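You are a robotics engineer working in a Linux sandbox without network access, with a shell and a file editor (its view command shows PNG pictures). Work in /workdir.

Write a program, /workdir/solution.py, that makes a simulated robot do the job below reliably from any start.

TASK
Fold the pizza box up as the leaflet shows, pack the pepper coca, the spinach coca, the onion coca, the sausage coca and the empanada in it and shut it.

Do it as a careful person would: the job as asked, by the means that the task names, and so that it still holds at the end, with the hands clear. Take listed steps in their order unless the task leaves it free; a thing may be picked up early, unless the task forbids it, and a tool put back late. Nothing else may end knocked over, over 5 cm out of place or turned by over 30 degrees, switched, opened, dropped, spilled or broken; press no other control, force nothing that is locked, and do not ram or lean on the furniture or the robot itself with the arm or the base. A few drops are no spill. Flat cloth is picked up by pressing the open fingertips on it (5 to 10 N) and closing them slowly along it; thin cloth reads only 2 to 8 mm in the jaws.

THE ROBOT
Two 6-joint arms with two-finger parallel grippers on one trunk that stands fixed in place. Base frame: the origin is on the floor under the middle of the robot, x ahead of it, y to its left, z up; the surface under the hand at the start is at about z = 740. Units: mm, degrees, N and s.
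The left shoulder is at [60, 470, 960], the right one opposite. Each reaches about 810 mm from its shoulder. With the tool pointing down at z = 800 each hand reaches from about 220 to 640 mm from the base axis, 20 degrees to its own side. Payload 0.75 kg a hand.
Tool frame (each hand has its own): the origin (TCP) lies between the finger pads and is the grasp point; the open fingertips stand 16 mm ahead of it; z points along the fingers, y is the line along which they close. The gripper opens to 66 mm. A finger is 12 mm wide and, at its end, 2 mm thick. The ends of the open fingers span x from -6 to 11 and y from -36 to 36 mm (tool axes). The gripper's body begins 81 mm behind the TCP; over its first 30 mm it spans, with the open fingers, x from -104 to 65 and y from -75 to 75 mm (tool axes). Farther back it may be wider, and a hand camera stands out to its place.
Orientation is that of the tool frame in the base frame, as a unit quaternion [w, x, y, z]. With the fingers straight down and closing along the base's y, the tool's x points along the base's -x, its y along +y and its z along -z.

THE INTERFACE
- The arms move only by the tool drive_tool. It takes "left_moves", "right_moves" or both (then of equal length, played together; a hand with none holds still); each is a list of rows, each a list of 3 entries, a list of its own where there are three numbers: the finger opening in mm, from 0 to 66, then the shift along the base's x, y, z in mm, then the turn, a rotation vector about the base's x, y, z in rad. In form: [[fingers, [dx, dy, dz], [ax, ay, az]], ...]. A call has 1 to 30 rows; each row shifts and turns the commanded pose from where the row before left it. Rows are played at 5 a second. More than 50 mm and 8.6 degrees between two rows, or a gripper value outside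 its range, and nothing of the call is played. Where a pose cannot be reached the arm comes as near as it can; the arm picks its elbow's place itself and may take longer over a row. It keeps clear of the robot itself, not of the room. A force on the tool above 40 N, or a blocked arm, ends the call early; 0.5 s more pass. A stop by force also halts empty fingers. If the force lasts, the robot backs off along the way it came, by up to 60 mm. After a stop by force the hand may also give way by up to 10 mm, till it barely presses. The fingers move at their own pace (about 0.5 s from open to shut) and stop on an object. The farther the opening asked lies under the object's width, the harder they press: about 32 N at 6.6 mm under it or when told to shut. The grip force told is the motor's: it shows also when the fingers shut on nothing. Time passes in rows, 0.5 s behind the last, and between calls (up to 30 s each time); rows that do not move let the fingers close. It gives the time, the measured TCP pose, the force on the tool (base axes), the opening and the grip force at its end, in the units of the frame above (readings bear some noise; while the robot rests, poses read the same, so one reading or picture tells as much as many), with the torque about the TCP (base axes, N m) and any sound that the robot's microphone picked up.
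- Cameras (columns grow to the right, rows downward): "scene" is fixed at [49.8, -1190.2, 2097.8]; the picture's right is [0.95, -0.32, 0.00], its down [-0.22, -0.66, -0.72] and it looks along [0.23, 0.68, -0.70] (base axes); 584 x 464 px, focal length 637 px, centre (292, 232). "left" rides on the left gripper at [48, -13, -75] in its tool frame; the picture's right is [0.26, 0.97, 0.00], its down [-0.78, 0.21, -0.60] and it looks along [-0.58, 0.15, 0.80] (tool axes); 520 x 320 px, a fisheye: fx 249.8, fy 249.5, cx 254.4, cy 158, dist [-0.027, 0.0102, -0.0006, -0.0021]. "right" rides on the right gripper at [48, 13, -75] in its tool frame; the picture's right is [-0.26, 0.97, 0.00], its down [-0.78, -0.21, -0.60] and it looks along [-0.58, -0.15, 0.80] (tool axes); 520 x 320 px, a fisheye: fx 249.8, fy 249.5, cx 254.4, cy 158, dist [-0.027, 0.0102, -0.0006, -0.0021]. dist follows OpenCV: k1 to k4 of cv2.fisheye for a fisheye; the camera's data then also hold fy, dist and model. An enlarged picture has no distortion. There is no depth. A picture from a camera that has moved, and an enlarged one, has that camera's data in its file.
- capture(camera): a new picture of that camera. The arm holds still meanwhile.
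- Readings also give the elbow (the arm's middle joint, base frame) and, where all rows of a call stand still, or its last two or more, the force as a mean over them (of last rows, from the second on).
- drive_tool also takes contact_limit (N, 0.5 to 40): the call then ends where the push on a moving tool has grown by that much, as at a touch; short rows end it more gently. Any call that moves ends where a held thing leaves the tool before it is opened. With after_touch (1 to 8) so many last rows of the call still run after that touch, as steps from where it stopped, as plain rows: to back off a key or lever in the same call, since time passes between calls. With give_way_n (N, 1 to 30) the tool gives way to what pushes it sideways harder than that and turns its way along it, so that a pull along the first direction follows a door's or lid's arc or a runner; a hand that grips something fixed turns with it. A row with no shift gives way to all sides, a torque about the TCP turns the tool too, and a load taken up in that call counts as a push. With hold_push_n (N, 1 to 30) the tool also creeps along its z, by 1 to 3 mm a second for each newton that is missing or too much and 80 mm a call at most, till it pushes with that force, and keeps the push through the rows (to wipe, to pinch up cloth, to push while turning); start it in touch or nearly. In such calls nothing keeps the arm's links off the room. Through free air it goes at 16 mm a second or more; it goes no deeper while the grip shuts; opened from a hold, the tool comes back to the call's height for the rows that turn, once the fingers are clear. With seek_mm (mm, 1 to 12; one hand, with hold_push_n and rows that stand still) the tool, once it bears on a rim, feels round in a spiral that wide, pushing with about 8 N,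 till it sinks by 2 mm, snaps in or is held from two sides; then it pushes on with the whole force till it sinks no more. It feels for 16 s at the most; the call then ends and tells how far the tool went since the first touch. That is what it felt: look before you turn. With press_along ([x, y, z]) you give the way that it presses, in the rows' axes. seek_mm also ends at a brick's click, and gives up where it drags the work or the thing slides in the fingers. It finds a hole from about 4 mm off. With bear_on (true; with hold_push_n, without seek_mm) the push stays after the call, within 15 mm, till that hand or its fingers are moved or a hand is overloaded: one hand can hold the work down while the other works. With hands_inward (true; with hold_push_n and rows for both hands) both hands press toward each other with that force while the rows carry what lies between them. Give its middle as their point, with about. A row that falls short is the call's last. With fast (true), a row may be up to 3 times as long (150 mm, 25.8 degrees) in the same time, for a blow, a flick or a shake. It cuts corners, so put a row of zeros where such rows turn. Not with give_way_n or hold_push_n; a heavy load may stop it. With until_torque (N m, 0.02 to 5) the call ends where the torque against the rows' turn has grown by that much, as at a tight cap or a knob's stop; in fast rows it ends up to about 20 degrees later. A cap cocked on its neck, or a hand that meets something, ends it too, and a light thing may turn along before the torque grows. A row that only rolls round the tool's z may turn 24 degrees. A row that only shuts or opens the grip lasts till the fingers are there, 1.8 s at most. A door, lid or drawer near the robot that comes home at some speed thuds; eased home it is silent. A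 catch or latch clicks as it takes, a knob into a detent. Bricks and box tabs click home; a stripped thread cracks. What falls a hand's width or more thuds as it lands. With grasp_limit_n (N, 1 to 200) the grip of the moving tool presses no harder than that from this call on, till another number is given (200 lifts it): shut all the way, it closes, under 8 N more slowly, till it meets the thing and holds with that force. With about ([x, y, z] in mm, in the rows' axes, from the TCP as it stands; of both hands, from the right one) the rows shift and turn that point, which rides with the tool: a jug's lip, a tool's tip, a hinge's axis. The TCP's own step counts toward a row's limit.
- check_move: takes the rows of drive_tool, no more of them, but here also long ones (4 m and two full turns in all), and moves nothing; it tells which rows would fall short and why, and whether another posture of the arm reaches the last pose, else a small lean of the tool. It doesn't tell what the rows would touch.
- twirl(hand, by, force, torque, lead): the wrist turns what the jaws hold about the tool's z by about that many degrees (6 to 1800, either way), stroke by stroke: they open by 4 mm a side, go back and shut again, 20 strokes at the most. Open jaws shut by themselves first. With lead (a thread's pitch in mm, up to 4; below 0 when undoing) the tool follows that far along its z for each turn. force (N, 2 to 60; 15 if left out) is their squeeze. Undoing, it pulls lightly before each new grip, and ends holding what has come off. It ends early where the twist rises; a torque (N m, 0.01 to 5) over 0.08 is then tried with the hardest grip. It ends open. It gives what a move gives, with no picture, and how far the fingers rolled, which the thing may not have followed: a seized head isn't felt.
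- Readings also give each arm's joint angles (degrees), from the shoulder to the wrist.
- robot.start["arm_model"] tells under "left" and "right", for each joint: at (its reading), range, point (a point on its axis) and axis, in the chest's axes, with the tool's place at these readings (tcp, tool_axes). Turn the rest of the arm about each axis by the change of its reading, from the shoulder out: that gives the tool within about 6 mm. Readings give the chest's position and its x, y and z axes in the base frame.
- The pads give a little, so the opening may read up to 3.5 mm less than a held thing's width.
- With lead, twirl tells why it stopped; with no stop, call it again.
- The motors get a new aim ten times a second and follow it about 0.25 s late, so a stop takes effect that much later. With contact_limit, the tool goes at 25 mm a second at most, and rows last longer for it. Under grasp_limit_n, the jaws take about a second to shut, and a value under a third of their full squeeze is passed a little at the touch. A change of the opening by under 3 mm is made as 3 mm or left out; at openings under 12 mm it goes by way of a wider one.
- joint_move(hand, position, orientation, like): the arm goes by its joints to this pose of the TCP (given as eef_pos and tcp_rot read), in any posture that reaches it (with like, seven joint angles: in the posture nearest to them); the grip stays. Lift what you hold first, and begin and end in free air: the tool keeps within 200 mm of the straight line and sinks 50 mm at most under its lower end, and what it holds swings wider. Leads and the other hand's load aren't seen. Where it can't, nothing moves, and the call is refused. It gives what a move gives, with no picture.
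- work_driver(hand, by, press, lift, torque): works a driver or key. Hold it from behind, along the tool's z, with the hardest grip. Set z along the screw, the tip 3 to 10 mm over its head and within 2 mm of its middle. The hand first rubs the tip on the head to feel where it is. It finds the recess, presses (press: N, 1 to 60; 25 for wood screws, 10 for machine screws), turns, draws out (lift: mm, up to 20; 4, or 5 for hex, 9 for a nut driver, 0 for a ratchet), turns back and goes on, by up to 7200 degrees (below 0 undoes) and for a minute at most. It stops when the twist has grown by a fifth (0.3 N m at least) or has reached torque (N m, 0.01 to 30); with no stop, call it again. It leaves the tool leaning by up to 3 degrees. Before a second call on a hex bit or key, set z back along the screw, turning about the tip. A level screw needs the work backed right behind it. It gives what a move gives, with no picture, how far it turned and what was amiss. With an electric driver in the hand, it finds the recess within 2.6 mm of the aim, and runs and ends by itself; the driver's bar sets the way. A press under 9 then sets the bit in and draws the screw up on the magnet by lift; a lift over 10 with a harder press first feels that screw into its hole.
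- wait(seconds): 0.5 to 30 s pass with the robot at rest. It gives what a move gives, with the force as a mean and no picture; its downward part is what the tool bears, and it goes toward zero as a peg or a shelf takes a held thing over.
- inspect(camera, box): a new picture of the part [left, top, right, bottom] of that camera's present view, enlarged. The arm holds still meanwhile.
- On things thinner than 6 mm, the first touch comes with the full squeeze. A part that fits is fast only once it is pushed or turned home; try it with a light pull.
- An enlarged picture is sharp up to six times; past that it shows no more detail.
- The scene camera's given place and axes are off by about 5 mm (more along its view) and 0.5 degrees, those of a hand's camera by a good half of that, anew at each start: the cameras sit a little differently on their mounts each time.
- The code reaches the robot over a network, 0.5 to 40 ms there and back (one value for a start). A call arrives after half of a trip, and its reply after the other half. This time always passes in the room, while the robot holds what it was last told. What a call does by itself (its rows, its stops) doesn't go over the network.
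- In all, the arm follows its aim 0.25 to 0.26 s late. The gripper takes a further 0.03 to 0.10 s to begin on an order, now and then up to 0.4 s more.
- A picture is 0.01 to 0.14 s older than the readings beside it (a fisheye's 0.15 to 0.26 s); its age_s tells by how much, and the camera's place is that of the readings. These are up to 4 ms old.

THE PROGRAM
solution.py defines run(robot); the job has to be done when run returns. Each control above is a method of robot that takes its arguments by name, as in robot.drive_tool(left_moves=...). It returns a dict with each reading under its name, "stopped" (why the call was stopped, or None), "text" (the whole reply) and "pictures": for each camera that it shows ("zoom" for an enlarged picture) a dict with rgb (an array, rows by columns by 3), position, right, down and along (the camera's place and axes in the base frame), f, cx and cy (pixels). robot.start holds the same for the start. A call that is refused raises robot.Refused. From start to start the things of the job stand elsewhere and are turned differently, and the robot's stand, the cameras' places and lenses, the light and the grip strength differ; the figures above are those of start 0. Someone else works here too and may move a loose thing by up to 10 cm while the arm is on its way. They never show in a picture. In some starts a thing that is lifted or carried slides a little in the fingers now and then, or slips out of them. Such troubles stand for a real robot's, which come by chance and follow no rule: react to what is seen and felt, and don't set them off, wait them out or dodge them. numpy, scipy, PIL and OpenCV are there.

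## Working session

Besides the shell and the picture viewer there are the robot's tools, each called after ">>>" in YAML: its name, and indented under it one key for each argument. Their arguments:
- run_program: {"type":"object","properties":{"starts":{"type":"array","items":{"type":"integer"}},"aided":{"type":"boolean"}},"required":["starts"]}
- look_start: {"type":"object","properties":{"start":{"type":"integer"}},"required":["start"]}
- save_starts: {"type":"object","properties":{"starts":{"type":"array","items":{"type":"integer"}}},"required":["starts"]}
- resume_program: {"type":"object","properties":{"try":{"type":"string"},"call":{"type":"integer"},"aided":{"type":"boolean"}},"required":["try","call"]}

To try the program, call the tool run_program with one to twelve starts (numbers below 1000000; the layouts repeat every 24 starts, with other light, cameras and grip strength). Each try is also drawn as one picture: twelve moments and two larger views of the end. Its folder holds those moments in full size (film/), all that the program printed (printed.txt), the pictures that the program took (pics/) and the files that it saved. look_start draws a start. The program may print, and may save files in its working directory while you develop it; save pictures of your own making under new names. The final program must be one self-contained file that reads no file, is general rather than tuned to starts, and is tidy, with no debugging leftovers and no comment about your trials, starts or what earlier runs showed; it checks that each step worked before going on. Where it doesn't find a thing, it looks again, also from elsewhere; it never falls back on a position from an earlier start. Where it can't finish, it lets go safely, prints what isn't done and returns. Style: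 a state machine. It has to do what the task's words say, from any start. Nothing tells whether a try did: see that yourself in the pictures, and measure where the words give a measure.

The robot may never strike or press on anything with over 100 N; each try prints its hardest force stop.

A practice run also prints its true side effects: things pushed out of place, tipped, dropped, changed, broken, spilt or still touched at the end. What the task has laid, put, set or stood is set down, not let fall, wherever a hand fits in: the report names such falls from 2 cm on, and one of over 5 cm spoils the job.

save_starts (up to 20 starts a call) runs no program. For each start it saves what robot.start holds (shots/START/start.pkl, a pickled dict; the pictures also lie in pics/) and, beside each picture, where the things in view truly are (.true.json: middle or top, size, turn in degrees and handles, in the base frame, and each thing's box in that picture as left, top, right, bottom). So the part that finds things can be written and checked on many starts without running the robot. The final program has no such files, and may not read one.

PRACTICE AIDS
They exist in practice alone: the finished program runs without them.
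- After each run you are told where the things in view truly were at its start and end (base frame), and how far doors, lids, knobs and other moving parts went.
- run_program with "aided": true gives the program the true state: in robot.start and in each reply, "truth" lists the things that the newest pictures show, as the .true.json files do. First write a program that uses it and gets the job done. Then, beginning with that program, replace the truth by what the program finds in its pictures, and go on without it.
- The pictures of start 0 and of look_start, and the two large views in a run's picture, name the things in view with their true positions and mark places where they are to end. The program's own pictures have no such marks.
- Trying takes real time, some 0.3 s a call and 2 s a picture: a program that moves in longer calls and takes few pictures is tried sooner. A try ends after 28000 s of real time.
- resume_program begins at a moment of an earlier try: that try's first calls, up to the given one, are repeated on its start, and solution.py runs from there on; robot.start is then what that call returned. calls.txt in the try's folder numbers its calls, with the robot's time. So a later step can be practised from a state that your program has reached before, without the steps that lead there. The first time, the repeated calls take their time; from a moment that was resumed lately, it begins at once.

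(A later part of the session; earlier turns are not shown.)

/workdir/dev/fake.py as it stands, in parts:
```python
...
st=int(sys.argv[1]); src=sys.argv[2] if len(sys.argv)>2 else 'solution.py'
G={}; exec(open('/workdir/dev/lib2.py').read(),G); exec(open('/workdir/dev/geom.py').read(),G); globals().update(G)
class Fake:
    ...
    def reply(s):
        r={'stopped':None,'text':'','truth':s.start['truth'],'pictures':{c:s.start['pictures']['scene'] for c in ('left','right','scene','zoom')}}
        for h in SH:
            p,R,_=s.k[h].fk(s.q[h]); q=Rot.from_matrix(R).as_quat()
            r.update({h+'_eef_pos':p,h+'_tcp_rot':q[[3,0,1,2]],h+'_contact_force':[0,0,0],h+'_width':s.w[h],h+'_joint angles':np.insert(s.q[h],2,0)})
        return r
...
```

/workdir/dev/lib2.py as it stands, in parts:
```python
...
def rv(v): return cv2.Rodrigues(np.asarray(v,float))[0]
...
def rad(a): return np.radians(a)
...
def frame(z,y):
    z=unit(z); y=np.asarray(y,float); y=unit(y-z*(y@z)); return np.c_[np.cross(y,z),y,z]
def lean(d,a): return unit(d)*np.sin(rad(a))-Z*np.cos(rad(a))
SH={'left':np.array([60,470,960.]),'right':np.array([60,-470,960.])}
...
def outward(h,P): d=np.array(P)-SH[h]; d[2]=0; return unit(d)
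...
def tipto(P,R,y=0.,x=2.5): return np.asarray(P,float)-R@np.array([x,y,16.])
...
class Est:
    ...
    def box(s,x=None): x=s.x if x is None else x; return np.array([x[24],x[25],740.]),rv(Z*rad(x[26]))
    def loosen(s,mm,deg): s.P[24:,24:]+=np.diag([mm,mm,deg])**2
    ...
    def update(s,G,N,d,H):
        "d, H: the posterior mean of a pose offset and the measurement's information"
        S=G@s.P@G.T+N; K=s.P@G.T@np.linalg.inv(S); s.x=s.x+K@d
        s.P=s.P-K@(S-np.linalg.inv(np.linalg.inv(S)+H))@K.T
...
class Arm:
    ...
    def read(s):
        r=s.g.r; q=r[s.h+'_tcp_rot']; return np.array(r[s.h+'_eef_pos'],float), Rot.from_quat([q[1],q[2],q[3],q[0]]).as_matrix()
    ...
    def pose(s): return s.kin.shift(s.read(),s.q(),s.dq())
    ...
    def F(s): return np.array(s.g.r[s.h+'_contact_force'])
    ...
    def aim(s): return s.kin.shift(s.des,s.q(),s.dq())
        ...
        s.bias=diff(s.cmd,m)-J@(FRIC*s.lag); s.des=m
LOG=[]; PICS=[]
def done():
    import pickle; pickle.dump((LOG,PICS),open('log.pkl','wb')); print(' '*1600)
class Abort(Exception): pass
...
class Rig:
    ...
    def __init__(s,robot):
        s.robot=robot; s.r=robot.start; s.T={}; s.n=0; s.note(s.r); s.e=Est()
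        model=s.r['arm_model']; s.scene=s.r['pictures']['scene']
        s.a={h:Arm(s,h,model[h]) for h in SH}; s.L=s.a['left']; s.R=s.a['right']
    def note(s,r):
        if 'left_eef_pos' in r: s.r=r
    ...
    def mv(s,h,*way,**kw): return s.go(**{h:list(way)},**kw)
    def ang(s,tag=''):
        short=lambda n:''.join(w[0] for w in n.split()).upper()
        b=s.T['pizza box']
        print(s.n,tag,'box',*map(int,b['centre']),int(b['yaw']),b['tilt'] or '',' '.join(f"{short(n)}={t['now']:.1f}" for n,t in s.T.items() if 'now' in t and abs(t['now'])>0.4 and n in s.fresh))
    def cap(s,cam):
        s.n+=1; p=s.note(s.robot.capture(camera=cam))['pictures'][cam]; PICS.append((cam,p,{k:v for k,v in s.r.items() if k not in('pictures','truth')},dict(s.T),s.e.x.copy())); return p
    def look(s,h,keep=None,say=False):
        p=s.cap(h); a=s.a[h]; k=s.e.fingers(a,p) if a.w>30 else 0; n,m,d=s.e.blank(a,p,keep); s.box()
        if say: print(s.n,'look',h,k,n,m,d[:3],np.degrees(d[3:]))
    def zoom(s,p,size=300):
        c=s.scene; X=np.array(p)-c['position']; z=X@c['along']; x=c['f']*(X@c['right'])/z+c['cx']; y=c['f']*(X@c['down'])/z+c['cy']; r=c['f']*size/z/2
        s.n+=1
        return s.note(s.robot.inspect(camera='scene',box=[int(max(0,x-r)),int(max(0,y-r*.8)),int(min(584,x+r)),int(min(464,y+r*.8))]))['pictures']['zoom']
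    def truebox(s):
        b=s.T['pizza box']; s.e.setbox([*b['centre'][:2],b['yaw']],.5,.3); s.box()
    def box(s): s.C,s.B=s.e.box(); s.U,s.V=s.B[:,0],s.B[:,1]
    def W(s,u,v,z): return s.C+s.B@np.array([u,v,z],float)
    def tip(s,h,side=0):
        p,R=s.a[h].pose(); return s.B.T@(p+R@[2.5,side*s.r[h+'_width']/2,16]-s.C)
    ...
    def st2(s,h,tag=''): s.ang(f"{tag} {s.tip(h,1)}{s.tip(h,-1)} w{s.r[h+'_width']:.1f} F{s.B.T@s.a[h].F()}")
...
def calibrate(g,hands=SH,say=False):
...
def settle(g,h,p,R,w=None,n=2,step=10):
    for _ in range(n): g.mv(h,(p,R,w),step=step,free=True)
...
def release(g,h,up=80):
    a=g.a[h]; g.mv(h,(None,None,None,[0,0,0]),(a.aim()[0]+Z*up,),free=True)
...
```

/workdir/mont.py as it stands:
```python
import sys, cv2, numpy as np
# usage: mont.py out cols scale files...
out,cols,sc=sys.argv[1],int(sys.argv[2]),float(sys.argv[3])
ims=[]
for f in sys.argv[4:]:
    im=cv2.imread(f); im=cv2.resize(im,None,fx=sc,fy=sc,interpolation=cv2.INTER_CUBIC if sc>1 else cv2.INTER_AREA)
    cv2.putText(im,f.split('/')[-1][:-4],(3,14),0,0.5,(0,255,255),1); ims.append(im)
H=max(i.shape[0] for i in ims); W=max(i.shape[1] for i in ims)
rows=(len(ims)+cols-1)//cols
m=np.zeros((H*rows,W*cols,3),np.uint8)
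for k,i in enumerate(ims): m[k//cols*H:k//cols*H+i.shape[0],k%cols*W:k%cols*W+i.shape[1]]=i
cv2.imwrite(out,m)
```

>>> run_program:
  starts: [3]
  aided: true

```text
start 3: the program ran to its end; ended at 39 s after 30 calls; force stops 0; side effects: none; picture: runs/017_start3/film.png
truly, at the start (base frame, mm): pizza box middle [367.0, -36.0, 741.0], turned 176.0 degrees; pepper coca middle [501.0, 427.0, 760.0], turned 127.0 degrees; pizza box inside top [367.0, -38.0, 743.0], turned 176.0 degrees; spinach coca middle [438.0, 370.0, 760.0], turned 126.0 degrees; onion coca middle [375.0, 312.0, 760.0], turned 136.0 degrees; sausage coca middle [334.0, -503.0, 760.0], turned -132.0 degrees; empanada middle [397.0, -560.0, 760.0], turned -129.0 degrees; pizza box inner wall middle [381.0, 138.0, 741.0], turned to -0.0 degrees (shut 90.0, open 0.0); pizza box wall top middle [379.0, 109.0, 741.0], turned to -0.0 degrees (shut 90.0, open 0.0); pizza box front wall middle [376.0, 80.0, 741.0], turned to -0.0 degrees (shut 90.0, open 0.0); pizza box left front ear middle [503.0, 71.0, 741.0], turned to -0.0 degrees (shut 90.0, open 0.0); pizza box right front ear middle [250.0, 90.0, 741.0], turned to -0.0 degrees (shut 90.0, open 0.0); pizza box left side middle [494.0, -46.0, 741.0], turned to 0.0 degrees (shut 90.0, open 0.0); pizza box back wall middle [358.0, -153.0, 741.0], turned to -0.0 degrees (shut 90.0, open 0.0); pizza box lid middle [350.0, -265.0, 741.0], turned to 0.0 degrees (shut 90.0, open 0.0); pizza box right side middle [240.0, -27.0, 741.0], turned to 0.0 degrees (shut 90.0, open 0.0)
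truly, at the end (base frame, mm): pizza box middle [366.0, -35.0, 741.0], turned 176.0 degrees; pepper coca middle [501.0, 427.0, 760.0], turned 127.0 degrees; pizza box inside top [366.0, -37.0, 743.0], turned 176.0 degrees; spinach coca middle [438.0, 370.0, 760.0], turned 126.0 degrees; onion coca middle [375.0, 312.0, 760.0], turned 136.0 degrees; sausage coca middle [334.0, -503.0, 760.0], turned -132.0 degrees; empanada middle [397.0, -560.0, 760.0], turned -129.0 degrees; pizza box left side middle [493.0, -45.0, 742.0], turned to 0.2 degrees (shut 90.0, open 0.0); pizza box left back ear middle [484.0, -161.0, 742.0], turned to 0.2 degrees (shut 90.0, open 0.0); pizza box back wall middle [357.0, -152.0, 742.0], turned to 0.0 degrees (shut 90.0, open 0.0); pizza box left front ear middle [502.0, 72.0, 742.0], turned to 0.4 degrees (shut 90.0, open 0.0); pizza box left lid wing middle [465.0, -276.0, 742.0], turned to 0.0 degrees (shut 90.0, open 0.0); pizza box front wall middle [375.0, 82.0, 742.0], turned to 0.3 degrees (shut 90.0, open 0.0); pizza box lid middle [348.0, -264.0, 742.0], turned to -0.0 degrees (shut 90.0, open 0.0); pizza box leaflet middle [726.0, -12.0, 873.0], turned -81.0 degrees; pizza box wall top middle [378.0, 111.0, 742.0], turned to -0.0 degrees (shut 90.0, open 0.0)
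truly, parts that move: pizza box inner wall turns from 90 (shut) to 0 (open) degrees: -0 at the start, -0 to -0 on the way, -0 at the end; pizza box wall top turns from 90 (shut) to 0 (open) degrees: -0 at the start, -0 to -0 on the way, -0 at the end; pizza box front wall turns from 90 (shut) to 0 (open) degrees: -0 at the start, -0 to 0.4 on the way, 0.3 at the end; pizza box left front ear turns from 90 (shut) to 0 (open) degrees: -0 at the start, -0 to 0.4 on the way, 0.4 at the end; pizza box right front ear turns from 90 (shut) to 0 (open) degrees: -0 at the start, -0 to -0 on the way, -0 at the end; pizza box left side turns from 90 (shut) to 0 (open) degrees: 0 at the start, 0 to 10.5 on the way, 0.2 at the end; pizza box back wall turns from 90 (shut) to 0 (open) degrees: -0 at the start, -0 to 0.1 on the way, 0 at the end; pizza box lid turns from 90 (shut) to 0 (open) degrees: 0 at the start, -0.1 to 0 on the way, -0 at the end
 -0.1  0.3]
15  [-91.9  56.5   6.9][-157.7   56.4    3.7] w65.9 F[6.6 6.9 1.8] box 367 -36 741 176  
16  [-93.7  55.3   5. ][-159.5   55.5    1.7] w65.9 F[6.3 6.9 3.8] box 367 -36 741 176  
17  [-94.1  55.6   3.8][-159.4   55.3    1.4] w65.3 F[ 3.3  2.1 17.3] box 367 -37 741 176  
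19 shut [-96.1  55.3   3.7][-153.3   54.8    1.3] w57.3 F[ 6.9  6.  20.1] box 369 -36 741 176  
21 turn [-96.   55.    3.8][-153.    54.7    5.8] w57.0 F[-3.4 -3.3 13.6] box 369 -36 741 176  LS=5.2
22 turn [-95.8  55.3   4.1][-152.4   54.9   11. ] w57.0 F[-3.3 -4.2 12.1] box 369 -36 741 176  LS=10.5
23 turn [-98.1  54.7   4.4][-135.6   54.9   15.1] w39.0 F[ 1.1  0.1 14.2] box 372 -36 741 176  
24 turn [-111.2   57.4    6.6][-111.2   57.4    6.6] w0.0 F[-0.6 -0.5  1.4] box 378 -36 741 176  
27 open [-97.4  60.2   4.9][-155.4   62.7   33.3] w64.6 F[-1.   2.7  9.3] box 367 -37 741 175  
29  box 366 -35 741 176
```

```bash
cd /workdir; R=$(ls -d runs/* | tail -1); grep -v '^ *$' $R/printed.txt | cut -c1-170; python3 mont.py view/a.png 3 0.9 $(ls $R/pics/*.png | tail -6)
```

```text
3 look right 44 639 916 [-1.   4.4  1.7] [-0.7 -1.8 -0.3]
5 look right 44 350 642 [ 0.9 -0.3  0.2] [-0.3  0.1  0.2]
7 look right 44 475 865 [-0.9 -0.4  0. ] [-0.1  0.1 -0.1]
[-0.8 -0.5  0.7  1.9  0.1 -1.3  3.2 -0.3 -4.8 -0.2  0.1  0.2] [367.  -35.9 175.9]
10 look right 38 446 851 [0.9 0.3 0.1] [-0.1 -0.2 -0.4]
13 look right 25 426 757 [-2.1  0.1  0.5] [-0.  -0.1  0.3]
15  [-91.9  56.5   6.9][-157.7   56.4    3.7] w65.9 F[6.6 6.9 1.8] box 367 -36 741 176  
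16  [-93.7  55.3   5. ][-159.5   55.5    1.7] w65.9 F[6.3 6.9 3.8] box 367 -36 741 176  
17  [-94.1  55.6   3.8][-159.4   55.3    1.4] w65.3 F[ 3.3  2.1 17.3] box 367 -37 741 176  
19 shut [-96.1  55.3   3.7][-153.3   54.8    1.3] w57.3 F[ 6.9  6.  20.1] box 369 -36 741 176  
21 turn [-96.   55.    3.8][-153.    54.7    5.8] w57.0 F[-3.4 -3.3 13.6] box 369 -36 741 176  LS=5.2
22 turn [-95.8  55.3   4.1][-152.4   54.9   11. ] w57.0 F[-3.3 -4.2 12.1] box 369 -36 741 176  LS=10.5
23 turn [-98.1  54.7   4.4][-135.6   54.9   15.1] w39.0 F[ 1.1  0.1 14.2] box 372 -36 741 176  
24 turn [-111.2   57.4    6.6][-111.2   57.4    6.6] w0.0 F[-0.6 -0.5  1.4] box 378 -36 741 176  
27 open [-97.4  60.2   4.9][-155.4   62.7   33.3] w64.6 F[-1.   2.7  9.3] box 367 -37 741 175  
29  box 366 -35 741 176  
```

View /workdir/view/a.png

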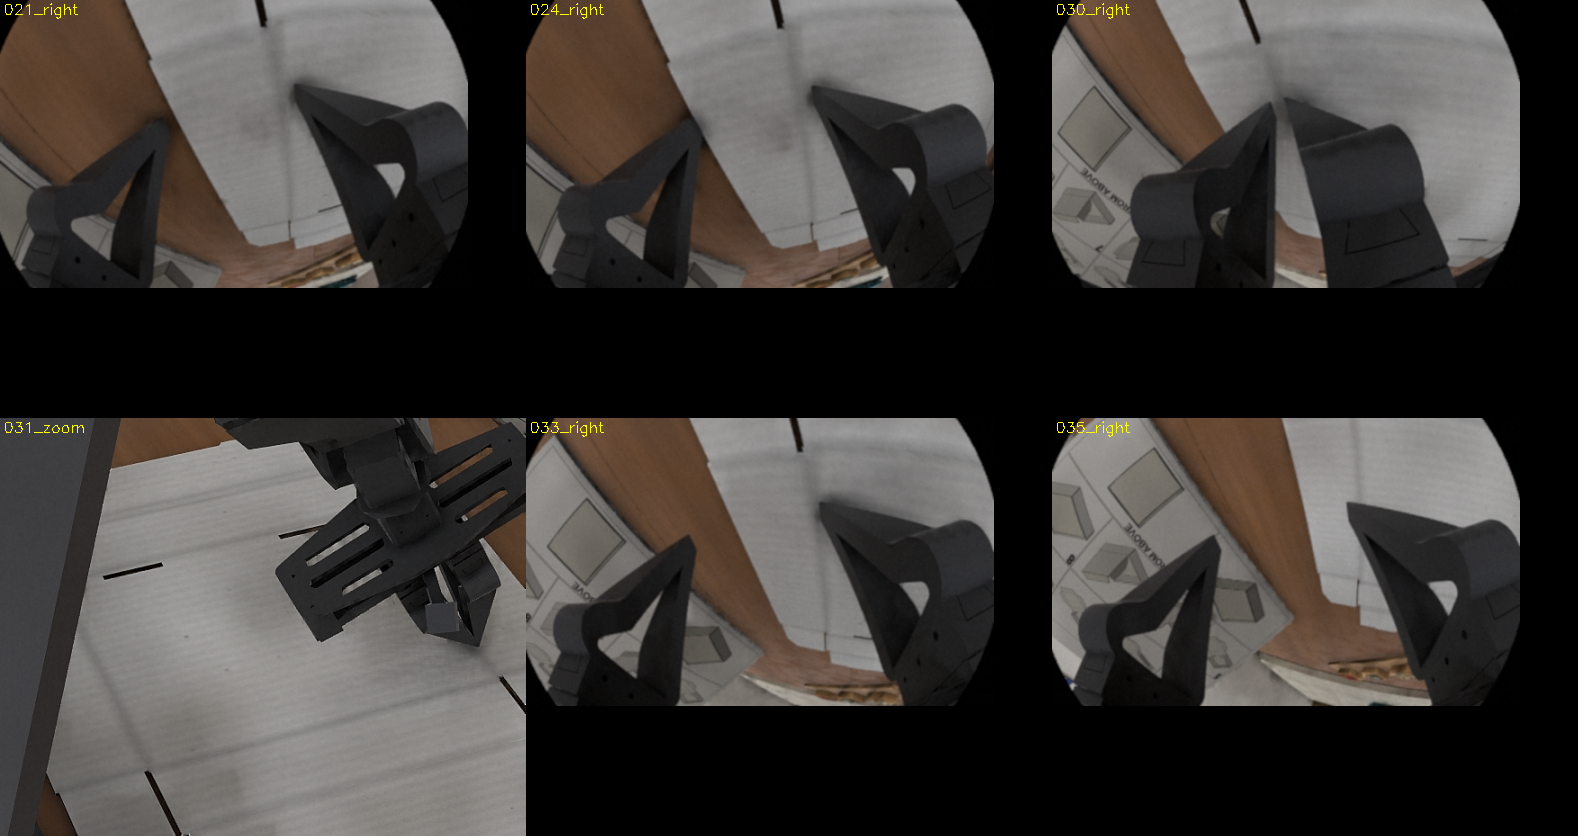

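```bash
cd /workdir; cat > dev/e10.py <<'EOF'
def main(g,robot):
    h='right'; calibrate(g,[h]); U,V,W=g.U,g.V,g.W; a=g.a[h]
    out=U*np.sign(U[0]); su=np.sign(U[0])
    R0=frame(lean(-V,10),out)
    if R0[:,0]@-outward(h,g.C)<0: R0=frame(lean(-V,10),-out)
    so=np.sign(R0[:,1]@out); ax=np.cross(out,Z)
    for grip,N,angs,turn in ((8,14,(9,9,9),3),(14,22,(9,9,14,20),3),(14,22,(32,),8)):
        R=rv(ax*rad(-2.9))@R0; Pi=W(su*93,55,4); T=tipto(Pi,R,-so*33)
        g.mv(h,(T+Z*40,R,66),free=True); g.e.loosen(4,2); g.look(h); Pi=W(su*93,55,4); T=tipto(Pi,R,-so*33)
        settle(g,h,T+Z*6,R)
        g.mv(h,(T-Z,),(None,None,None,-Z*N),step=3)
        g.mv(h,(None,None,35),(None,),(None,),grasp_limit_n=grip); g.st2(h,f'shut {grip}')
        w=g.r[h+'_width']; p,R=a.aim(); Pi=p+R@[2.5,-so*w/2,16]
        for t in angs:
            R1=rv(ax*rad(t))@R; g.mv(h,(tipto(Pi,R1,-so*w/2),R1),turn=turn); g.st2(h,'turn')
        g.cap(h)
        g.mv(h,(None,None,66),(None,)); g.st2(h,'open')
        release(g,h,60); g.cap(h); g.ang()
        if g.T['left side']['now']>3: break
    g.zoom(g.C); g.ang()
EOF
cat dev/lib2.py dev/e10.py > solution.py; python3 dev/fake.py 3
```

```text
(no output)
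```

>>> run_program:
  starts: [3]
  aided: true

```text
start 3: the program ran to its end; ended at 52 s after 33 calls; force stops 0; side effects: coca box is still touched; picture: runs/018_start3/film.png
truly, at the start (base frame, mm): pizza box middle [367.0, -36.0, 741.0], turned 176.0 degrees; pepper coca middle [501.0, 427.0, 760.0], turned 127.0 degrees; pizza box inside top [367.0, -38.0, 743.0], turned 176.0 degrees; spinach coca middle [438.0, 370.0, 760.0], turned 126.0 degrees; onion coca middle [375.0, 312.0, 760.0], turned 136.0 degrees; sausage coca middle [334.0, -503.0, 760.0], turned -132.0 degrees; empanada middle [397.0, -560.0, 760.0], turned -129.0 degrees; pizza box inner wall middle [381.0, 138.0, 741.0], turned to -0.0 degrees (shut 90.0, open 0.0); pizza box wall top middle [379.0, 109.0, 741.0], turned to -0.0 degrees (shut 90.0, open 0.0); pizza box front wall middle [376.0, 80.0, 741.0], turned to -0.0 degrees (shut 90.0, open 0.0); pizza box left front ear middle [503.0, 71.0, 741.0], turned to -0.0 degrees (shut 90.0, open 0.0); pizza box right front ear middle [250.0, 90.0, 741.0], turned to -0.0 degrees (shut 90.0, open 0.0); pizza box left side middle [494.0, -46.0, 741.0], turned to 0.0 degrees (shut 90.0, open 0.0); pizza box back wall middle [358.0, -153.0, 741.0], turned to -0.0 degrees (shut 90.0, open 0.0); pizza box lid middle [350.0, -265.0, 741.0], turned to 0.0 degrees (shut 90.0, open 0.0); pizza box right side middle [240.0, -27.0, 741.0], turned to 0.0 degrees (shut 90.0, open 0.0)
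truly, at the end (base frame, mm): pizza box middle [361.0, -37.0, 741.0], turned 175.0 degrees; pepper coca middle [501.0, 427.0, 760.0], turned 127.0 degrees; pizza box inside top [361.0, -39.0, 743.0], turned 175.0 degrees; spinach coca middle [438.0, 370.0, 760.0], turned 126.0 degrees; onion coca middle [375.0, 312.0, 760.0], turned 136.0 degrees; sausage coca middle [334.0, -503.0, 760.0], turned -132.0 degrees; empanada middle [397.0, -560.0, 760.0], turned -129.0 degrees; pizza box left side middle [488.0, -48.0, 742.0], turned to 0.1 degrees (shut 90.0, open 0.0); pizza box left back ear middle [478.0, -164.0, 742.0], turned to 0.3 degrees (shut 90.0, open 0.0); pizza box back wall middle [352.0, -154.0, 741.0], turned to 0.0 degrees (shut 90.0, open 0.0); pizza box left front ear middle [497.0, 69.0, 742.0], turned to 0.0 degrees (shut 90.0, open 0.0); pizza box left lid wing middle [459.0, -279.0, 742.0], turned to 0.1 degrees (shut 90.0, open 0.0); pizza box lid middle [342.0, -266.0, 742.0], turned to -0.0 degrees (shut 90.0, open 0.0); pizza box front wall middle [371.0, 80.0, 742.0], turned to 0.3 degrees (shut 90.0, open 0.0); pizza box wall top middle [373.0, 108.0, 742.0], turned to -0.0 degrees (shut 90.0, open 0.0); pizza box right side middle [234.0, -27.0, 742.0], turned to 0.0 degrees (shut 90.0, open 0.0)
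truly, parts that move: pizza box inner wall turns from 90 (shut) to 0 (open) degrees: -0 at the start, -0 to -0 on the way, -0 at the end; pizza box wall top turns from 90 (shut) to 0 (open) degrees: -0 at the start, -0 to -0 on the way, -0 at the end; pizza box front wall turns from 90 (shut) to 0 (open) degrees: -0 at the start, -0 to 0.3 on the way, 0.3 at the end; pizza box left front ear turns from 90 (shut) to 0 (open) degrees: -0 at the start, -0 to -0 on the way, 0 at the end; pizza box right front ear turns from 90 (shut) to 0 (open) degrees: -0 at the start, -0 to -0 on the way, -0 at the end; pizza box left side turns from 90 (shut) to 0 (open) degrees: 0 at the start, 0 to 14.5 on the way, 0.1 at the end; pizza box back wall turns from 90 (shut) to 0 (open) degrees: -0 at the start, -0 to 0.2 on the way, 0 at the end; pizza box lid turns from 90 (shut) to 0 (open) degrees: 0 at the start, -0.2 to 0 on the way, -0 at the end
0.2] w56.6 F[-6.1 -5.7  8.1] box 368 -36 741 176  LS=9.4
17 turn [-94.9  56.2   4.2][-151.2   56.5   10.2] w56.6 F[-6.7 -5.7  7.8] box 368 -36 741 176  LS=9.4
19 open [-92.5  56.3   4.8][-157.7   57.    11.8] w65.6 F[-0.5 -1.   0.4] box 365 -37 741 176  
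21  box 365 -37 741 176  
27 shut 14 [-95.4  55.7   3.5][-153.2   54.6    1.4] w57.9 F[ 5.9  3.5 28.9] box 365 -37 741 176  
28 turn [-94.5  56.6   4.2][-151.7   55.6   10.2] w57.6 F[-7.5 -8.  17. ] box 365 -37 741 175  LS=9.7
29 turn [-94.5  56.6   4.2][-151.7   55.8   10.2] w57.6 F[-7.4 -6.8 16.8] box 365 -37 741 175  LS=9.7
30 turn [-94.2  56.7   4. ][-150.6   55.9   14.1] w57.3 F[-7.4 -6.6 16. ] box 365 -37 741 175  LS=14.5
31 turn [-96.9  56.6   4.2][-130.    56.9   13. ] w34.2 F[ 0.1 -0.4 19.8] box 367 -37 741 175  
!! 33 right None ["row 1 (row 1: the arm can't take that pose from this posture; short by 0.0 mm and 3.0 degrees)"]
```

```bash
cd /workdir; R=$(ls -d runs/* | tail -1); grep -v '^ *$' $R/printed.txt | cut -c1-170
```

```text
14 shut 8 [-95.1  55.8   3.7][-152.    56.1    1.5] w57.0 F[ 6.6  5.9 19.9] box 368 -36 741 176  
15 turn [-94.9  56.1   4.2][-151.1   56.4   10. ] w56.6 F[-6.1 -5.3  9.6] box 368 -36 741 176  LS=9.3
16 turn [-94.9  56.1   4.2][-151.2   56.4   10.2] w56.6 F[-6.1 -5.7  8.1] box 368 -36 741 176  LS=9.4
17 turn [-94.9  56.2   4.2][-151.2   56.5   10.2] w56.6 F[-6.7 -5.7  7.8] box 368 -36 741 176  LS=9.4
19 open [-92.5  56.3   4.8][-157.7   57.    11.8] w65.6 F[-0.5 -1.   0.4] box 365 -37 741 176  
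21  box 365 -37 741 176  
27 shut 14 [-95.4  55.7   3.5][-153.2   54.6    1.4] w57.9 F[ 5.9  3.5 28.9] box 365 -37 741 176  
28 turn [-94.5  56.6   4.2][-151.7   55.6   10.2] w57.6 F[-7.5 -8.  17. ] box 365 -37 741 175  LS=9.7
29 turn [-94.5  56.6   4.2][-151.7   55.8   10.2] w57.6 F[-7.4 -6.8 16.8] box 365 -37 741 175  LS=9.7
30 turn [-94.2  56.7   4. ][-150.6   55.9   14.1] w57.3 F[-7.4 -6.6 16. ] box 365 -37 741 175  LS=14.5
31 turn [-96.9  56.6   4.2][-130.    56.9   13. ] w34.2 F[ 0.1 -0.4 19.8] box 367 -37 741 175  
!! 33 right None ["row 1 (row 1: the arm can't take that pose from this posture; short by 0.0 mm and 3.0 degrees)"]
```

```bash
cd /workdir; cat > dev/e10.py <<'EOF'
def main(g,robot):
    h='left'; calibrate(g,[h]); U,V,W=g.U,g.V,g.W; a=g.a[h]
    out=U; su=1
    R0=frame(-Z,out)
    if R0[:,0]@-outward(h,g.C)<0: R0=frame(-Z,-out)
    so=np.sign(R0[:,1]@out); ax=np.cross(out,Z)
    for grip,N in ((3,10),(6,14),(12,22),(20,26)):
        R=rv(ax*rad(-2.9))@R0; Pi=W(su*93,0,4); T=tipto(Pi,R,-so*33)
        g.mv(h,(T+Z*40,R,66),free=True); g.e.loosen(4,2); g.look(h); Pi=W(su*93,0,4); T=tipto(Pi,R,-so*33)
        settle(g,h,T+Z*6,R)
        g.mv(h,(T-Z,),(None,None,None,-Z*N),step=3)
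        g.mv(h,(None,None,45),(None,),(None,),grasp_limit_n=grip); g.st2(h,f'shut {grip}')
        w=g.r[h+'_width']; p,R=a.aim(); Pi=p+R@[2.5,-so*w/2,16]
        for t in range(3,46,2):
            R1=rv(ax*rad(t))@R; g.mv(h,(tipto(Pi,R1,-so*w/2),R1),turn=3)
            th=g.T['right side']['now']; tp=g.tip(h,so)
            print('%d th %.1f rel %.1f w %.1f grip %.1f M %.2f'%(t,th,tp[2]-1.5-51.2*np.sin(rad(th)),g.r[h+'_width'],g.r[h+'_grip_force'],np.array(g.r[h+'_moment'])@ax),g.B.T@a.F())
            if g.r[h+'_width']<48: break
        g.mv(h,(None,None,66),(None,)); g.st2(h,'open')
        release(g,h,60); g.cap(h); g.ang()
        if g.T['right side']['now']>3: break
    g.zoom(g.C); g.ang()
EOF
cat dev/lib2.py dev/e10.py > solution.py; python3 dev/fake.py 0 | grep WARN
```

```text
Traceback (most recent call last):
  File "/workdir/dev/fake.py", line 43, in <module>
    S['run'](Fake(st))
    ~~~~~~~~^^^^^^^^^^
  File "<string>", line 184, in run
  File "<string>", line 278, in main
KeyError: 'left_grip_force'
```

>>> run_program:
  starts: [0]
  aided: true

```text
start 0: the program ran to its end; ended at 58 s after 40 calls; force stops 1, the hardest at 45 N; side effects: none; picture: runs/019_start0/film.png
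truly, at the start (base frame, mm): pizza box middle [442.0, 134.0, 741.0], turned 179.0 degrees; pepper coca middle [365.0, 463.0, 760.0], turned -62.0 degrees; pizza box inside top [442.0, 132.0, 743.0], turned 179.0 degrees; spinach coca middle [437.0, 509.0, 760.0], turned -64.0 degrees; onion coca middle [509.0, 555.0, 760.0], turned -54.0 degrees; sausage coca middle [431.0, -427.0, 760.0], turned 23.0 degrees; empanada middle [398.0, -348.0, 760.0], turned 26.0 degrees; pizza box right lid wing middle [319.0, -96.0, 741.0], turned to 0.0 degrees (shut 90.0, open 0.0); pizza box right front ear middle [318.0, 255.0, 741.0], turned to -0.0 degrees (shut 90.0, open 0.0); pizza box right back ear middle [312.0, 21.0, 741.0], turned to 0.0 degrees (shut 90.0, open 0.0); pizza box wall top middle [445.0, 280.0, 741.0], turned to -0.0 degrees (shut 90.0, open 0.0); pizza box inner wall middle [446.0, 308.0, 741.0], turned to -0.0 degrees (shut 90.0, open 0.0); pizza box front wall middle [445.0, 251.0, 741.0], turned to -0.0 degrees (shut 90.0, open 0.0); pizza box lid middle [436.0, -95.0, 741.0], turned to 0.0 degrees (shut 90.0, open 0.0); pizza box back wall middle [439.0, 17.0, 741.0], turned to -0.0 degrees (shut 90.0, open 0.0); pizza box right side middle [314.0, 137.0, 741.0], turned to 0.0 degrees (shut 90.0, open 0.0)
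truly, at the end (base frame, mm): pizza box middle [442.0, 132.0, 741.0], turned 179.0 degrees; pepper coca middle [365.0, 463.0, 760.0], turned -62.0 degrees; pizza box inside top [442.0, 130.0, 743.0], turned 179.0 degrees; spinach coca middle [437.0, 509.0, 760.0], turned -64.0 degrees; onion coca middle [509.0, 555.0, 760.0], turned -54.0 degrees; sausage coca middle [431.0, -427.0, 760.0], turned 23.0 degrees; empanada middle [398.0, -348.0, 760.0], turned 26.0 degrees; pizza box right side middle [315.0, 135.0, 742.0], turned to 0.2 degrees (shut 90.0, open 0.0); pizza box right back ear middle [312.0, 18.0, 742.0], turned to 0.3 degrees (shut 90.0, open 0.0); pizza box right front ear middle [318.0, 252.0, 742.0], turned to 0.0 degrees (shut 90.0, open 0.0); pizza box back wall middle [439.0, 15.0, 741.0], turned to 0.0 degrees (shut 90.0, open 0.0); pizza box front wall middle [445.0, 249.0, 742.0], turned to 0.1 degrees (shut 90.0, open 0.0); pizza box wall top middle [445.0, 278.0, 742.0], turned to -0.0 degrees (shut 90.0, open 0.0); pizza box inner wall middle [446.0, 307.0, 742.0], turned to -0.0 degrees (shut 90.0, open 0.0); pizza box right lid wing middle [320.0, -98.0, 742.0], turned to 0.1 degrees (shut 90.0, open 0.0); serving board middle [415.0, -388.0, 745.0], turned 22.0 degrees
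truly, parts that move: pizza box right lid wing turns from 90 (shut) to 0 (open) degrees: 0 at the start, 0 to 0.1 on the way, 0.1 at the end; pizza box right front ear turns from 90 (shut) to 0 (open) degrees: -0 at the start, -0 to -0 on the way, 0 at the end; pizza box right back ear turns from 90 (shut) to 0 (open) degrees: 0 at the start, 0 to 0.3 on the way, 0.3 at the end; pizza box wall top turns from 90 (shut) to 0 (open) degrees: -0 at the start, -0 to -0 on the way, -0 at the end; pizza box inner wall turns from 90 (shut) to 0 (open) degrees: -0 at the start, -0 to -0 on the way, -0 at the end; pizza box front wall turns from 90 (shut) to 0 (open) degrees: -0 at the start, -0 to 0.2 on the way, 0.1 at the end; pizza box lid turns from 90 (shut) to 0 (open) degrees: 0 at the start, 0 to 0 on the way, 0 at the end; pizza box back wall turns from 90 (shut) to 0 (open) degrees: -0 at the start, -0 to 0.1 on the way, 0 at the end
ox 438 134 741 179  
3 th 3.0 rel -0.1 w 51.9 grip 2.9 M -0.64 [ 6.2 -4.8 16.9]
5 th 5.1 rel -0.3 w 51.9 grip 2.5 M -0.68 [ 6.4 -6.1 17.3]
7 th 6.8 rel 0.0 w 51.9 grip 3.0 M -0.71 [ 6.  -4.7 17.2]
9 th 8.8 rel 0.1 w 51.9 grip 2.4 M -0.68 [ 6.4 -5.  15.5]
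11 th 9.9 rel 0.7 w 51.7 grip 2.2 M -0.69 [ 6.3 -5.3 18. ]
13 th 0.1 rel 10.2 w 43.3 grip 0.1 M -0.19 [ 2.5  0.  12. ]
21 open [96.9  3.4  4.5][161.6   3.9  15.4] w65.6 F[ 1.7 -0.8  4.6] box 445 132 741 178  
23  box 444 132 741 178  
29 shut 6 [93.6  0.5  3.5][157.8   0.8   1.1] w64.2 F[ 3.7 -3.7 21. ] box 443 132 741 178  
3 th 0.3 rel 2.2 w 59.6 grip 7.3 M -0.62 [ 3.1 -3.7 17.3]
5 th 0.1 rel 3.8 w 46.9 grip 1.8 M -0.49 [-0.4 -0.5 15.6]
32 open [92.6  1.1  3.6][157.6   2.    6.5] w65.1 F[ 2.6 -1.7 21.2] box 444 132 741 179  
34  box 444 132 742 178  
!! 40 left stopped in row 1 (left hand): the force on the tool passed its limit a []
```

```bash
cd /workdir; R=$(ls -d runs/* | tail -1); grep -v '^ *$' $R/printed.txt | cut -c1-170
```

```text
14 shut 3 [104.8   0.7   4.3][156.9   1.2   1.7] w52.1 F[ 3.1 -1.6 19.3] box 438 134 741 179  
3 th 3.0 rel -0.1 w 51.9 grip 2.9 M -0.64 [ 6.2 -4.8 16.9]
5 th 5.1 rel -0.3 w 51.9 grip 2.5 M -0.68 [ 6.4 -6.1 17.3]
7 th 6.8 rel 0.0 w 51.9 grip 3.0 M -0.71 [ 6.  -4.7 17.2]
9 th 8.8 rel 0.1 w 51.9 grip 2.4 M -0.68 [ 6.4 -5.  15.5]
11 th 9.9 rel 0.7 w 51.7 grip 2.2 M -0.69 [ 6.3 -5.3 18. ]
13 th 0.1 rel 10.2 w 43.3 grip 0.1 M -0.19 [ 2.5  0.  12. ]
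21 open [96.9  3.4  4.5][161.6   3.9  15.4] w65.6 F[ 1.7 -0.8  4.6] box 445 132 741 178  
23  box 444 132 741 178  
29 shut 6 [93.6  0.5  3.5][157.8   0.8   1.1] w64.2 F[ 3.7 -3.7 21. ] box 443 132 741 178  
3 th 0.3 rel 2.2 w 59.6 grip 7.3 M -0.62 [ 3.1 -3.7 17.3]
5 th 0.1 rel 3.8 w 46.9 grip 1.8 M -0.49 [-0.4 -0.5 15.6]
32 open [92.6  1.1  3.6][157.6   2.    6.5] w65.1 F[ 2.6 -1.7 21.2] box 444 132 741 179  
34  box 444 132 742 178  
!! 40 left stopped in row 1 (left hand): the force on the tool passed its limit a []
```

```bash
cd /workdir; sed -i "s/h+'_width':s.w\[h\],/h+'_width':max(s.w[h],50 if s.w[h]==45 else 0),h+'_grip_force':0,h+'_moment':[0,0,0],/" dev/fake.py; python3 - <<'EOF'
s=open('dev/e10.py').read()
s=s.replace("((3,10),(6,14),(12,22),(20,26))","((8,10),(14,14),(5,10))").replace("rad(-2.9)","rad(-2.3)").replace("range(3,46,2)","range(6,46,3)")
s=s.replace("        g.mv(h,(None,None,45),(None,),(None,),grasp_limit_n=grip); g.st2(h,f'shut {grip}')\n","        g.st2(h,'down'); g.mv(h,(None,None,45),(None,),(None,),grasp_limit_n=max(grip,10)); g.mv(h,(None,),grasp_limit_n=grip); g.st2(h,f'shut {grip}')\n")
open('dev/e10.py','w').write(s)
EOF
cat dev/lib2.py dev/e10.py > solution.py; python3 dev/fake.py 0 | grep WARN
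```

```text
(no output)
```

>>> run_program:
  starts: [0]
  aided: true

```text
start 0: the program ran to its end; ended at 40 s after 29 calls; force stops 0; side effects: none; picture: runs/020_start0/film.png
truly, at the start (base frame, mm): pizza box middle [442.0, 134.0, 741.0], turned 179.0 degrees; pepper coca middle [365.0, 463.0, 760.0], turned -62.0 degrees; pizza box inside top [442.0, 132.0, 743.0], turned 179.0 degrees; spinach coca middle [437.0, 509.0, 760.0], turned -64.0 degrees; onion coca middle [509.0, 555.0, 760.0], turned -54.0 degrees; sausage coca middle [431.0, -427.0, 760.0], turned 23.0 degrees; empanada middle [398.0, -348.0, 760.0], turned 26.0 degrees; pizza box right lid wing middle [319.0, -96.0, 741.0], turned to 0.0 degrees (shut 90.0, open 0.0); pizza box right front ear middle [318.0, 255.0, 741.0], turned to -0.0 degrees (shut 90.0, open 0.0); pizza box right back ear middle [312.0, 21.0, 741.0], turned to 0.0 degrees (shut 90.0, open 0.0); pizza box wall top middle [445.0, 280.0, 741.0], turned to -0.0 degrees (shut 90.0, open 0.0); pizza box inner wall middle [446.0, 308.0, 741.0], turned to -0.0 degrees (shut 90.0, open 0.0); pizza box front wall middle [445.0, 251.0, 741.0], turned to -0.0 degrees (shut 90.0, open 0.0); pizza box lid middle [436.0, -95.0, 741.0], turned to 0.0 degrees (shut 90.0, open 0.0); pizza box back wall middle [439.0, 17.0, 741.0], turned to -0.0 degrees (shut 90.0, open 0.0); pizza box right side middle [314.0, 137.0, 741.0], turned to 0.0 degrees (shut 90.0, open 0.0)
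truly, at the end (base frame, mm): pizza box middle [441.0, 133.0, 741.0], turned 179.0 degrees; pepper coca middle [365.0, 463.0, 760.0], turned -62.0 degrees; pizza box inside top [441.0, 131.0, 743.0], turned 179.0 degrees; spinach coca middle [437.0, 509.0, 760.0], turned -64.0 degrees; onion coca middle [509.0, 555.0, 760.0], turned -54.0 degrees; sausage coca middle [431.0, -427.0, 760.0], turned 23.0 degrees; empanada middle [398.0, -348.0, 760.0], turned 26.0 degrees; pizza box right side middle [315.0, 136.0, 746.0], turned to 10.0 degrees (shut 90.0, open 0.0); pizza box right back ear middle [312.0, 20.0, 746.0], turned to 0.0 degrees (shut 90.0, open 0.0); pizza box right front ear middle [318.0, 254.0, 746.0], turned to 0.0 degrees (shut 90.0, open 0.0); pizza box back wall middle [438.0, 16.0, 741.0], turned to 0.0 degrees (shut 90.0, open 0.0); pizza box front wall middle [444.0, 250.0, 742.0], turned to 0.1 degrees (shut 90.0, open 0.0); pizza box wall top middle [445.0, 279.0, 742.0], turned to 0.0 degrees (shut 90.0, open 0.0); pizza box inner wall middle [446.0, 308.0, 742.0], turned to 0.0 degrees (shut 90.0, open 0.0); pizza box right lid wing middle [319.0, -96.0, 742.0], turned to 0.0 degrees (shut 90.0, open 0.0); serving board middle [415.0, -388.0, 745.0], turned 22.0 degrees
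truly, parts that move: pizza box right lid wing turns from 90 (shut) to 0 (open) degrees: 0 at the start, 0 to 0 on the way, 0 at the end; pizza box right front ear turns from 90 (shut) to 0 (open) degrees: -0 at the start, -0 to -0 on the way, 0 at the end; pizza box right back ear turns from 90 (shut) to 0 (open) degrees: 0 at the start, 0 to 0 on the way, 0 at the end; pizza box wall top turns from 90 (shut) to 0 (open) degrees: -0 at the start, -0 to -0 on the way, 0 at the end; pizza box inner wall turns from 90 (shut) to 0 (open) degrees: -0 at the start, -0 to -0 on the way, 0 at the end; pizza box front wall turns from 90 (shut) to 0 (open) degrees: -0 at the start, -0 to 0.1 on the way, 0.1 at the end; pizza box lid turns from 90 (shut) to 0 (open) degrees: 0 at the start, 0 to 0 on the way, 0 at the end; pizza box back wall turns from 90 (shut) to 0 (open) degrees: -0 at the start, -0 to 0.1 on the way, 0 at the end
 1.6] w65.8 F[-2.8  3.8 15. ] box 442 134 741 179  
15 shut 8 [99.6  0.3  4. ][157.    1.    1.6] w57.4 F[ 2.9 -2.6 14.3] box 437 134 741 179  
6 th 6.6 rel 0.0 w 57.2 grip 8.4 M -0.55 [ 2.2 -1.9 12. ]
9 th 10.3 rel 0.2 w 57.2 grip 8.2 M -0.64 [ 4.1 -3.5 12.3]
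12 th 13.4 rel 0.2 w 57.0 grip 7.9 M -0.67 [ 3.5 -2.8 11.6]
15 th 16.6 rel 0.1 w 56.8 grip 6.4 M -0.68 [ 4.2 -4.1 13.1]
18 th 19.7 rel 0.3 w 56.5 grip 6.2 M -0.72 [ 4.2 -2.3 12.6]
21 th 23.0 rel 0.5 w 56.3 grip 5.5 M -0.68 [ 4.  -2.2 14.3]
24 th 25.9 rel 0.7 w 55.2 grip 7.2 M -0.42 [ 3.1 -0.4 13.8]
27 th 29.0 rel 0.9 w 55.0 grip 6.3 M -0.64 [ 6.1 -2.4 15.5]
30 th 31.9 rel 0.8 w 55.0 grip 5.2 M -0.63 [ 6.3 -1.5 14.9]
33 th 10.0 rel 17.3 w 45.1 grip 0.1 M -0.25 [3.2 0.1 9.7]
26 open [95.5  2.1  5.7][152.1   2.1  37.8] w65.1 F[0.8 0.2 6.2] box 441 133 741 179  RS=10.0
28  box 441 133 741 179  RS=10.0
29  box 441 133 741 179  RS=10.0
```

```bash
cd /workdir; R=$(ls -d runs/* | tail -1); grep -v '^ *$' $R/printed.txt | cut -c1-170
```

```text
13 down [93.9 -0.1  4.3][159.7   1.2   1.6] w65.8 F[-2.8  3.8 15. ] box 442 134 741 179  
15 shut 8 [99.6  0.3  4. ][157.    1.    1.6] w57.4 F[ 2.9 -2.6 14.3] box 437 134 741 179  
6 th 6.6 rel 0.0 w 57.2 grip 8.4 M -0.55 [ 2.2 -1.9 12. ]
9 th 10.3 rel 0.2 w 57.2 grip 8.2 M -0.64 [ 4.1 -3.5 12.3]
12 th 13.4 rel 0.2 w 57.0 grip 7.9 M -0.67 [ 3.5 -2.8 11.6]
15 th 16.6 rel 0.1 w 56.8 grip 6.4 M -0.68 [ 4.2 -4.1 13.1]
18 th 19.7 rel 0.3 w 56.5 grip 6.2 M -0.72 [ 4.2 -2.3 12.6]
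21 th 23.0 rel 0.5 w 56.3 grip 5.5 M -0.68 [ 4.  -2.2 14.3]
24 th 25.9 rel 0.7 w 55.2 grip 7.2 M -0.42 [ 3.1 -0.4 13.8]
27 th 29.0 rel 0.9 w 55.0 grip 6.3 M -0.64 [ 6.1 -2.4 15.5]
30 th 31.9 rel 0.8 w 55.0 grip 5.2 M -0.63 [ 6.3 -1.5 14.9]
33 th 10.0 rel 17.3 w 45.1 grip 0.1 M -0.25 [3.2 0.1 9.7]
26 open [95.5  2.1  5.7][152.1   2.1  37.8] w65.1 F[0.8 0.2 6.2] box 441 133 741 179  RS=10.0
28  box 441 133 741 179  RS=10.0
29  box 441 133 741 179  RS=10.0
```

```bash
cd /workdir
python3 - <<'EOF'
s=open('/workdir/dev/lib2.py').read()
s=s.replace("pickle.dump((LOG,PICS),open('log.pkl','wb'))","pickle.dump((LOG,PICS),open('log.pkl','wb')); pickle.dump(MARKS,open('marks.pkl','wb'))")
s=s.replace("LOG=[]; PICS=[]","LOG=[]; PICS=[]; MARKS={}; RESUME=None")
s=s.replace("""        model=s.r['arm_model']; s.scene=s.r['pictures']['scene']
        s.a={h:Arm(s,h,model[h]) for h in SH}; s.L=s.a['left']; s.R=s.a['right']
""","""        s.m={}; s.skip=None
        if 'arm_model' not in s.r:
            import pickle; MARKS.update(pickle.load(open(f'/workdir/runs/{RESUME[0]}/marks.pkl','rb'))); k=MARKS[RESUME[1]]; s.skip=RESUME[1]
            s.model,s.scene,s.n,s.e.x,s.e.P,s.m,s.r=k['g']; s.T={**k['T'],**s.T}; s.box()
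        else: s.model=s.r['arm_model']; s.scene=s.r['pictures']['scene']
        s.a={h:Arm(s,h,s.model[h]) for h in SH}; s.L=s.a['left']; s.R=s.a['right']
        if s.skip:
            for h in SH: s.a[h].__dict__.update(k[h])
    def stages(s,*L):
        import copy
        for name,f in L:
            if s.skip:
                if s.skip==name: s.skip=None
                continue
            f(); s.ang('== '+name)
            MARKS[name]=copy.deepcopy({'g':(s.model,s.scene,s.n,s.e.x,s.e.P,s.m,{k:v for k,v in s.r.items() if k!='pictures'}),'T':s.T,**{h:{k:v for k,v in s.a[h].__dict__.items() if k not in('g','kin')} for h in SH}})
""")
open('/workdir/dev/lib2.py','w').write(s)
EOF
cat > dev/e11.py <<'EOF'
def bite(g,h,hinge,out,d,phi,name,grip=10,N=12,lean0=0,first=False,w1=0):
    "hinge: box-frame point on the crease; out: box-frame direction of the flat flap"
    a=g.a[h]; o=g.B@out; ax=np.cross(o,Z); H=g.W(*hinge,0)
    z=lean(ax*np.sign(ax@outward(h,H)),lean0); R0=frame(z,o)
    if R0[:,0]@-outward(h,H)<0: R0=frame(z,-o)
    so=np.sign(R0[:,1]@o); R=rv(ax*rad(-2.3 if first else -1))@R0
    if first: 
        g.mv(h,(tipto(H-o*d+Z*44,R,-so*33),R,66),free=True); g.e.loosen(4,2); g.look(h); H=g.W(*hinge,0)
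    I=H-o*d+Z*4; T=tipto(I,R,-so*33)
    settle(g,h,T+Z*6,R,66)
    g.mv(h,(T-Z,),(None,None,None,-Z*N),step=3)
    g.mv(h,(None,None,w1),(None,),(None,),grasp_limit_n=grip); g.st2(h,'shut')
    for t in phi:
        w=g.r[h+'_width']; p,R=a.pose(); R1=rv(ax*rad(t))@R0; I=p+R@[2.5,-so*w/2,16]; I[2]=743
        g.mv(h,(tipto(I,R1,-so*w/2),R1),turn=3); g.st2(h,'turn')
    g.mv(h,(None,None,None,[0,0,0]),(a.aim()[0]+Z*6,None,66),(None,),(None,),free=True); g.st2(h,'open')
    g.truebox()
    return g.T[name]['now']
def main(g,robot):
    h='left'
    def side():
        th=bite(g,h,(101.5,0),X,8,(15,30,40),'right side',first=True,w1=40)
        for k in range(3):
            d=min(20,60-51.2*np.cos(rad(th))); th0=th
            th=bite(g,h,(101.5,0),X,d if th<55 else 5,(20,40) if th<55 else (10,20,28),'right side',grip=12 if th<55 else 25)
            if th0>=55: break
        release(g,h,100); g.cap(h); g.zoom(g.C,400); robot.wait(seconds=10); g.n+=1; g.cap(h)
    g.stages(('cal',lambda:calibrate(g)),('side',side))
EOF
cat dev/lib2.py dev/e11.py > solution.py; python3 dev/fake.py 0 | grep WARN
```

```text
   WARN 6 {'right reach': -58, 'right elbow': 17}
   WARN 7 {'right reach': -128, 'right elbow': 17}
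   WARN 8 {'right reach': -213, 'right elbow': 17}
   WARN 9 {'right reach': -194, 'right elbow': 15}
```

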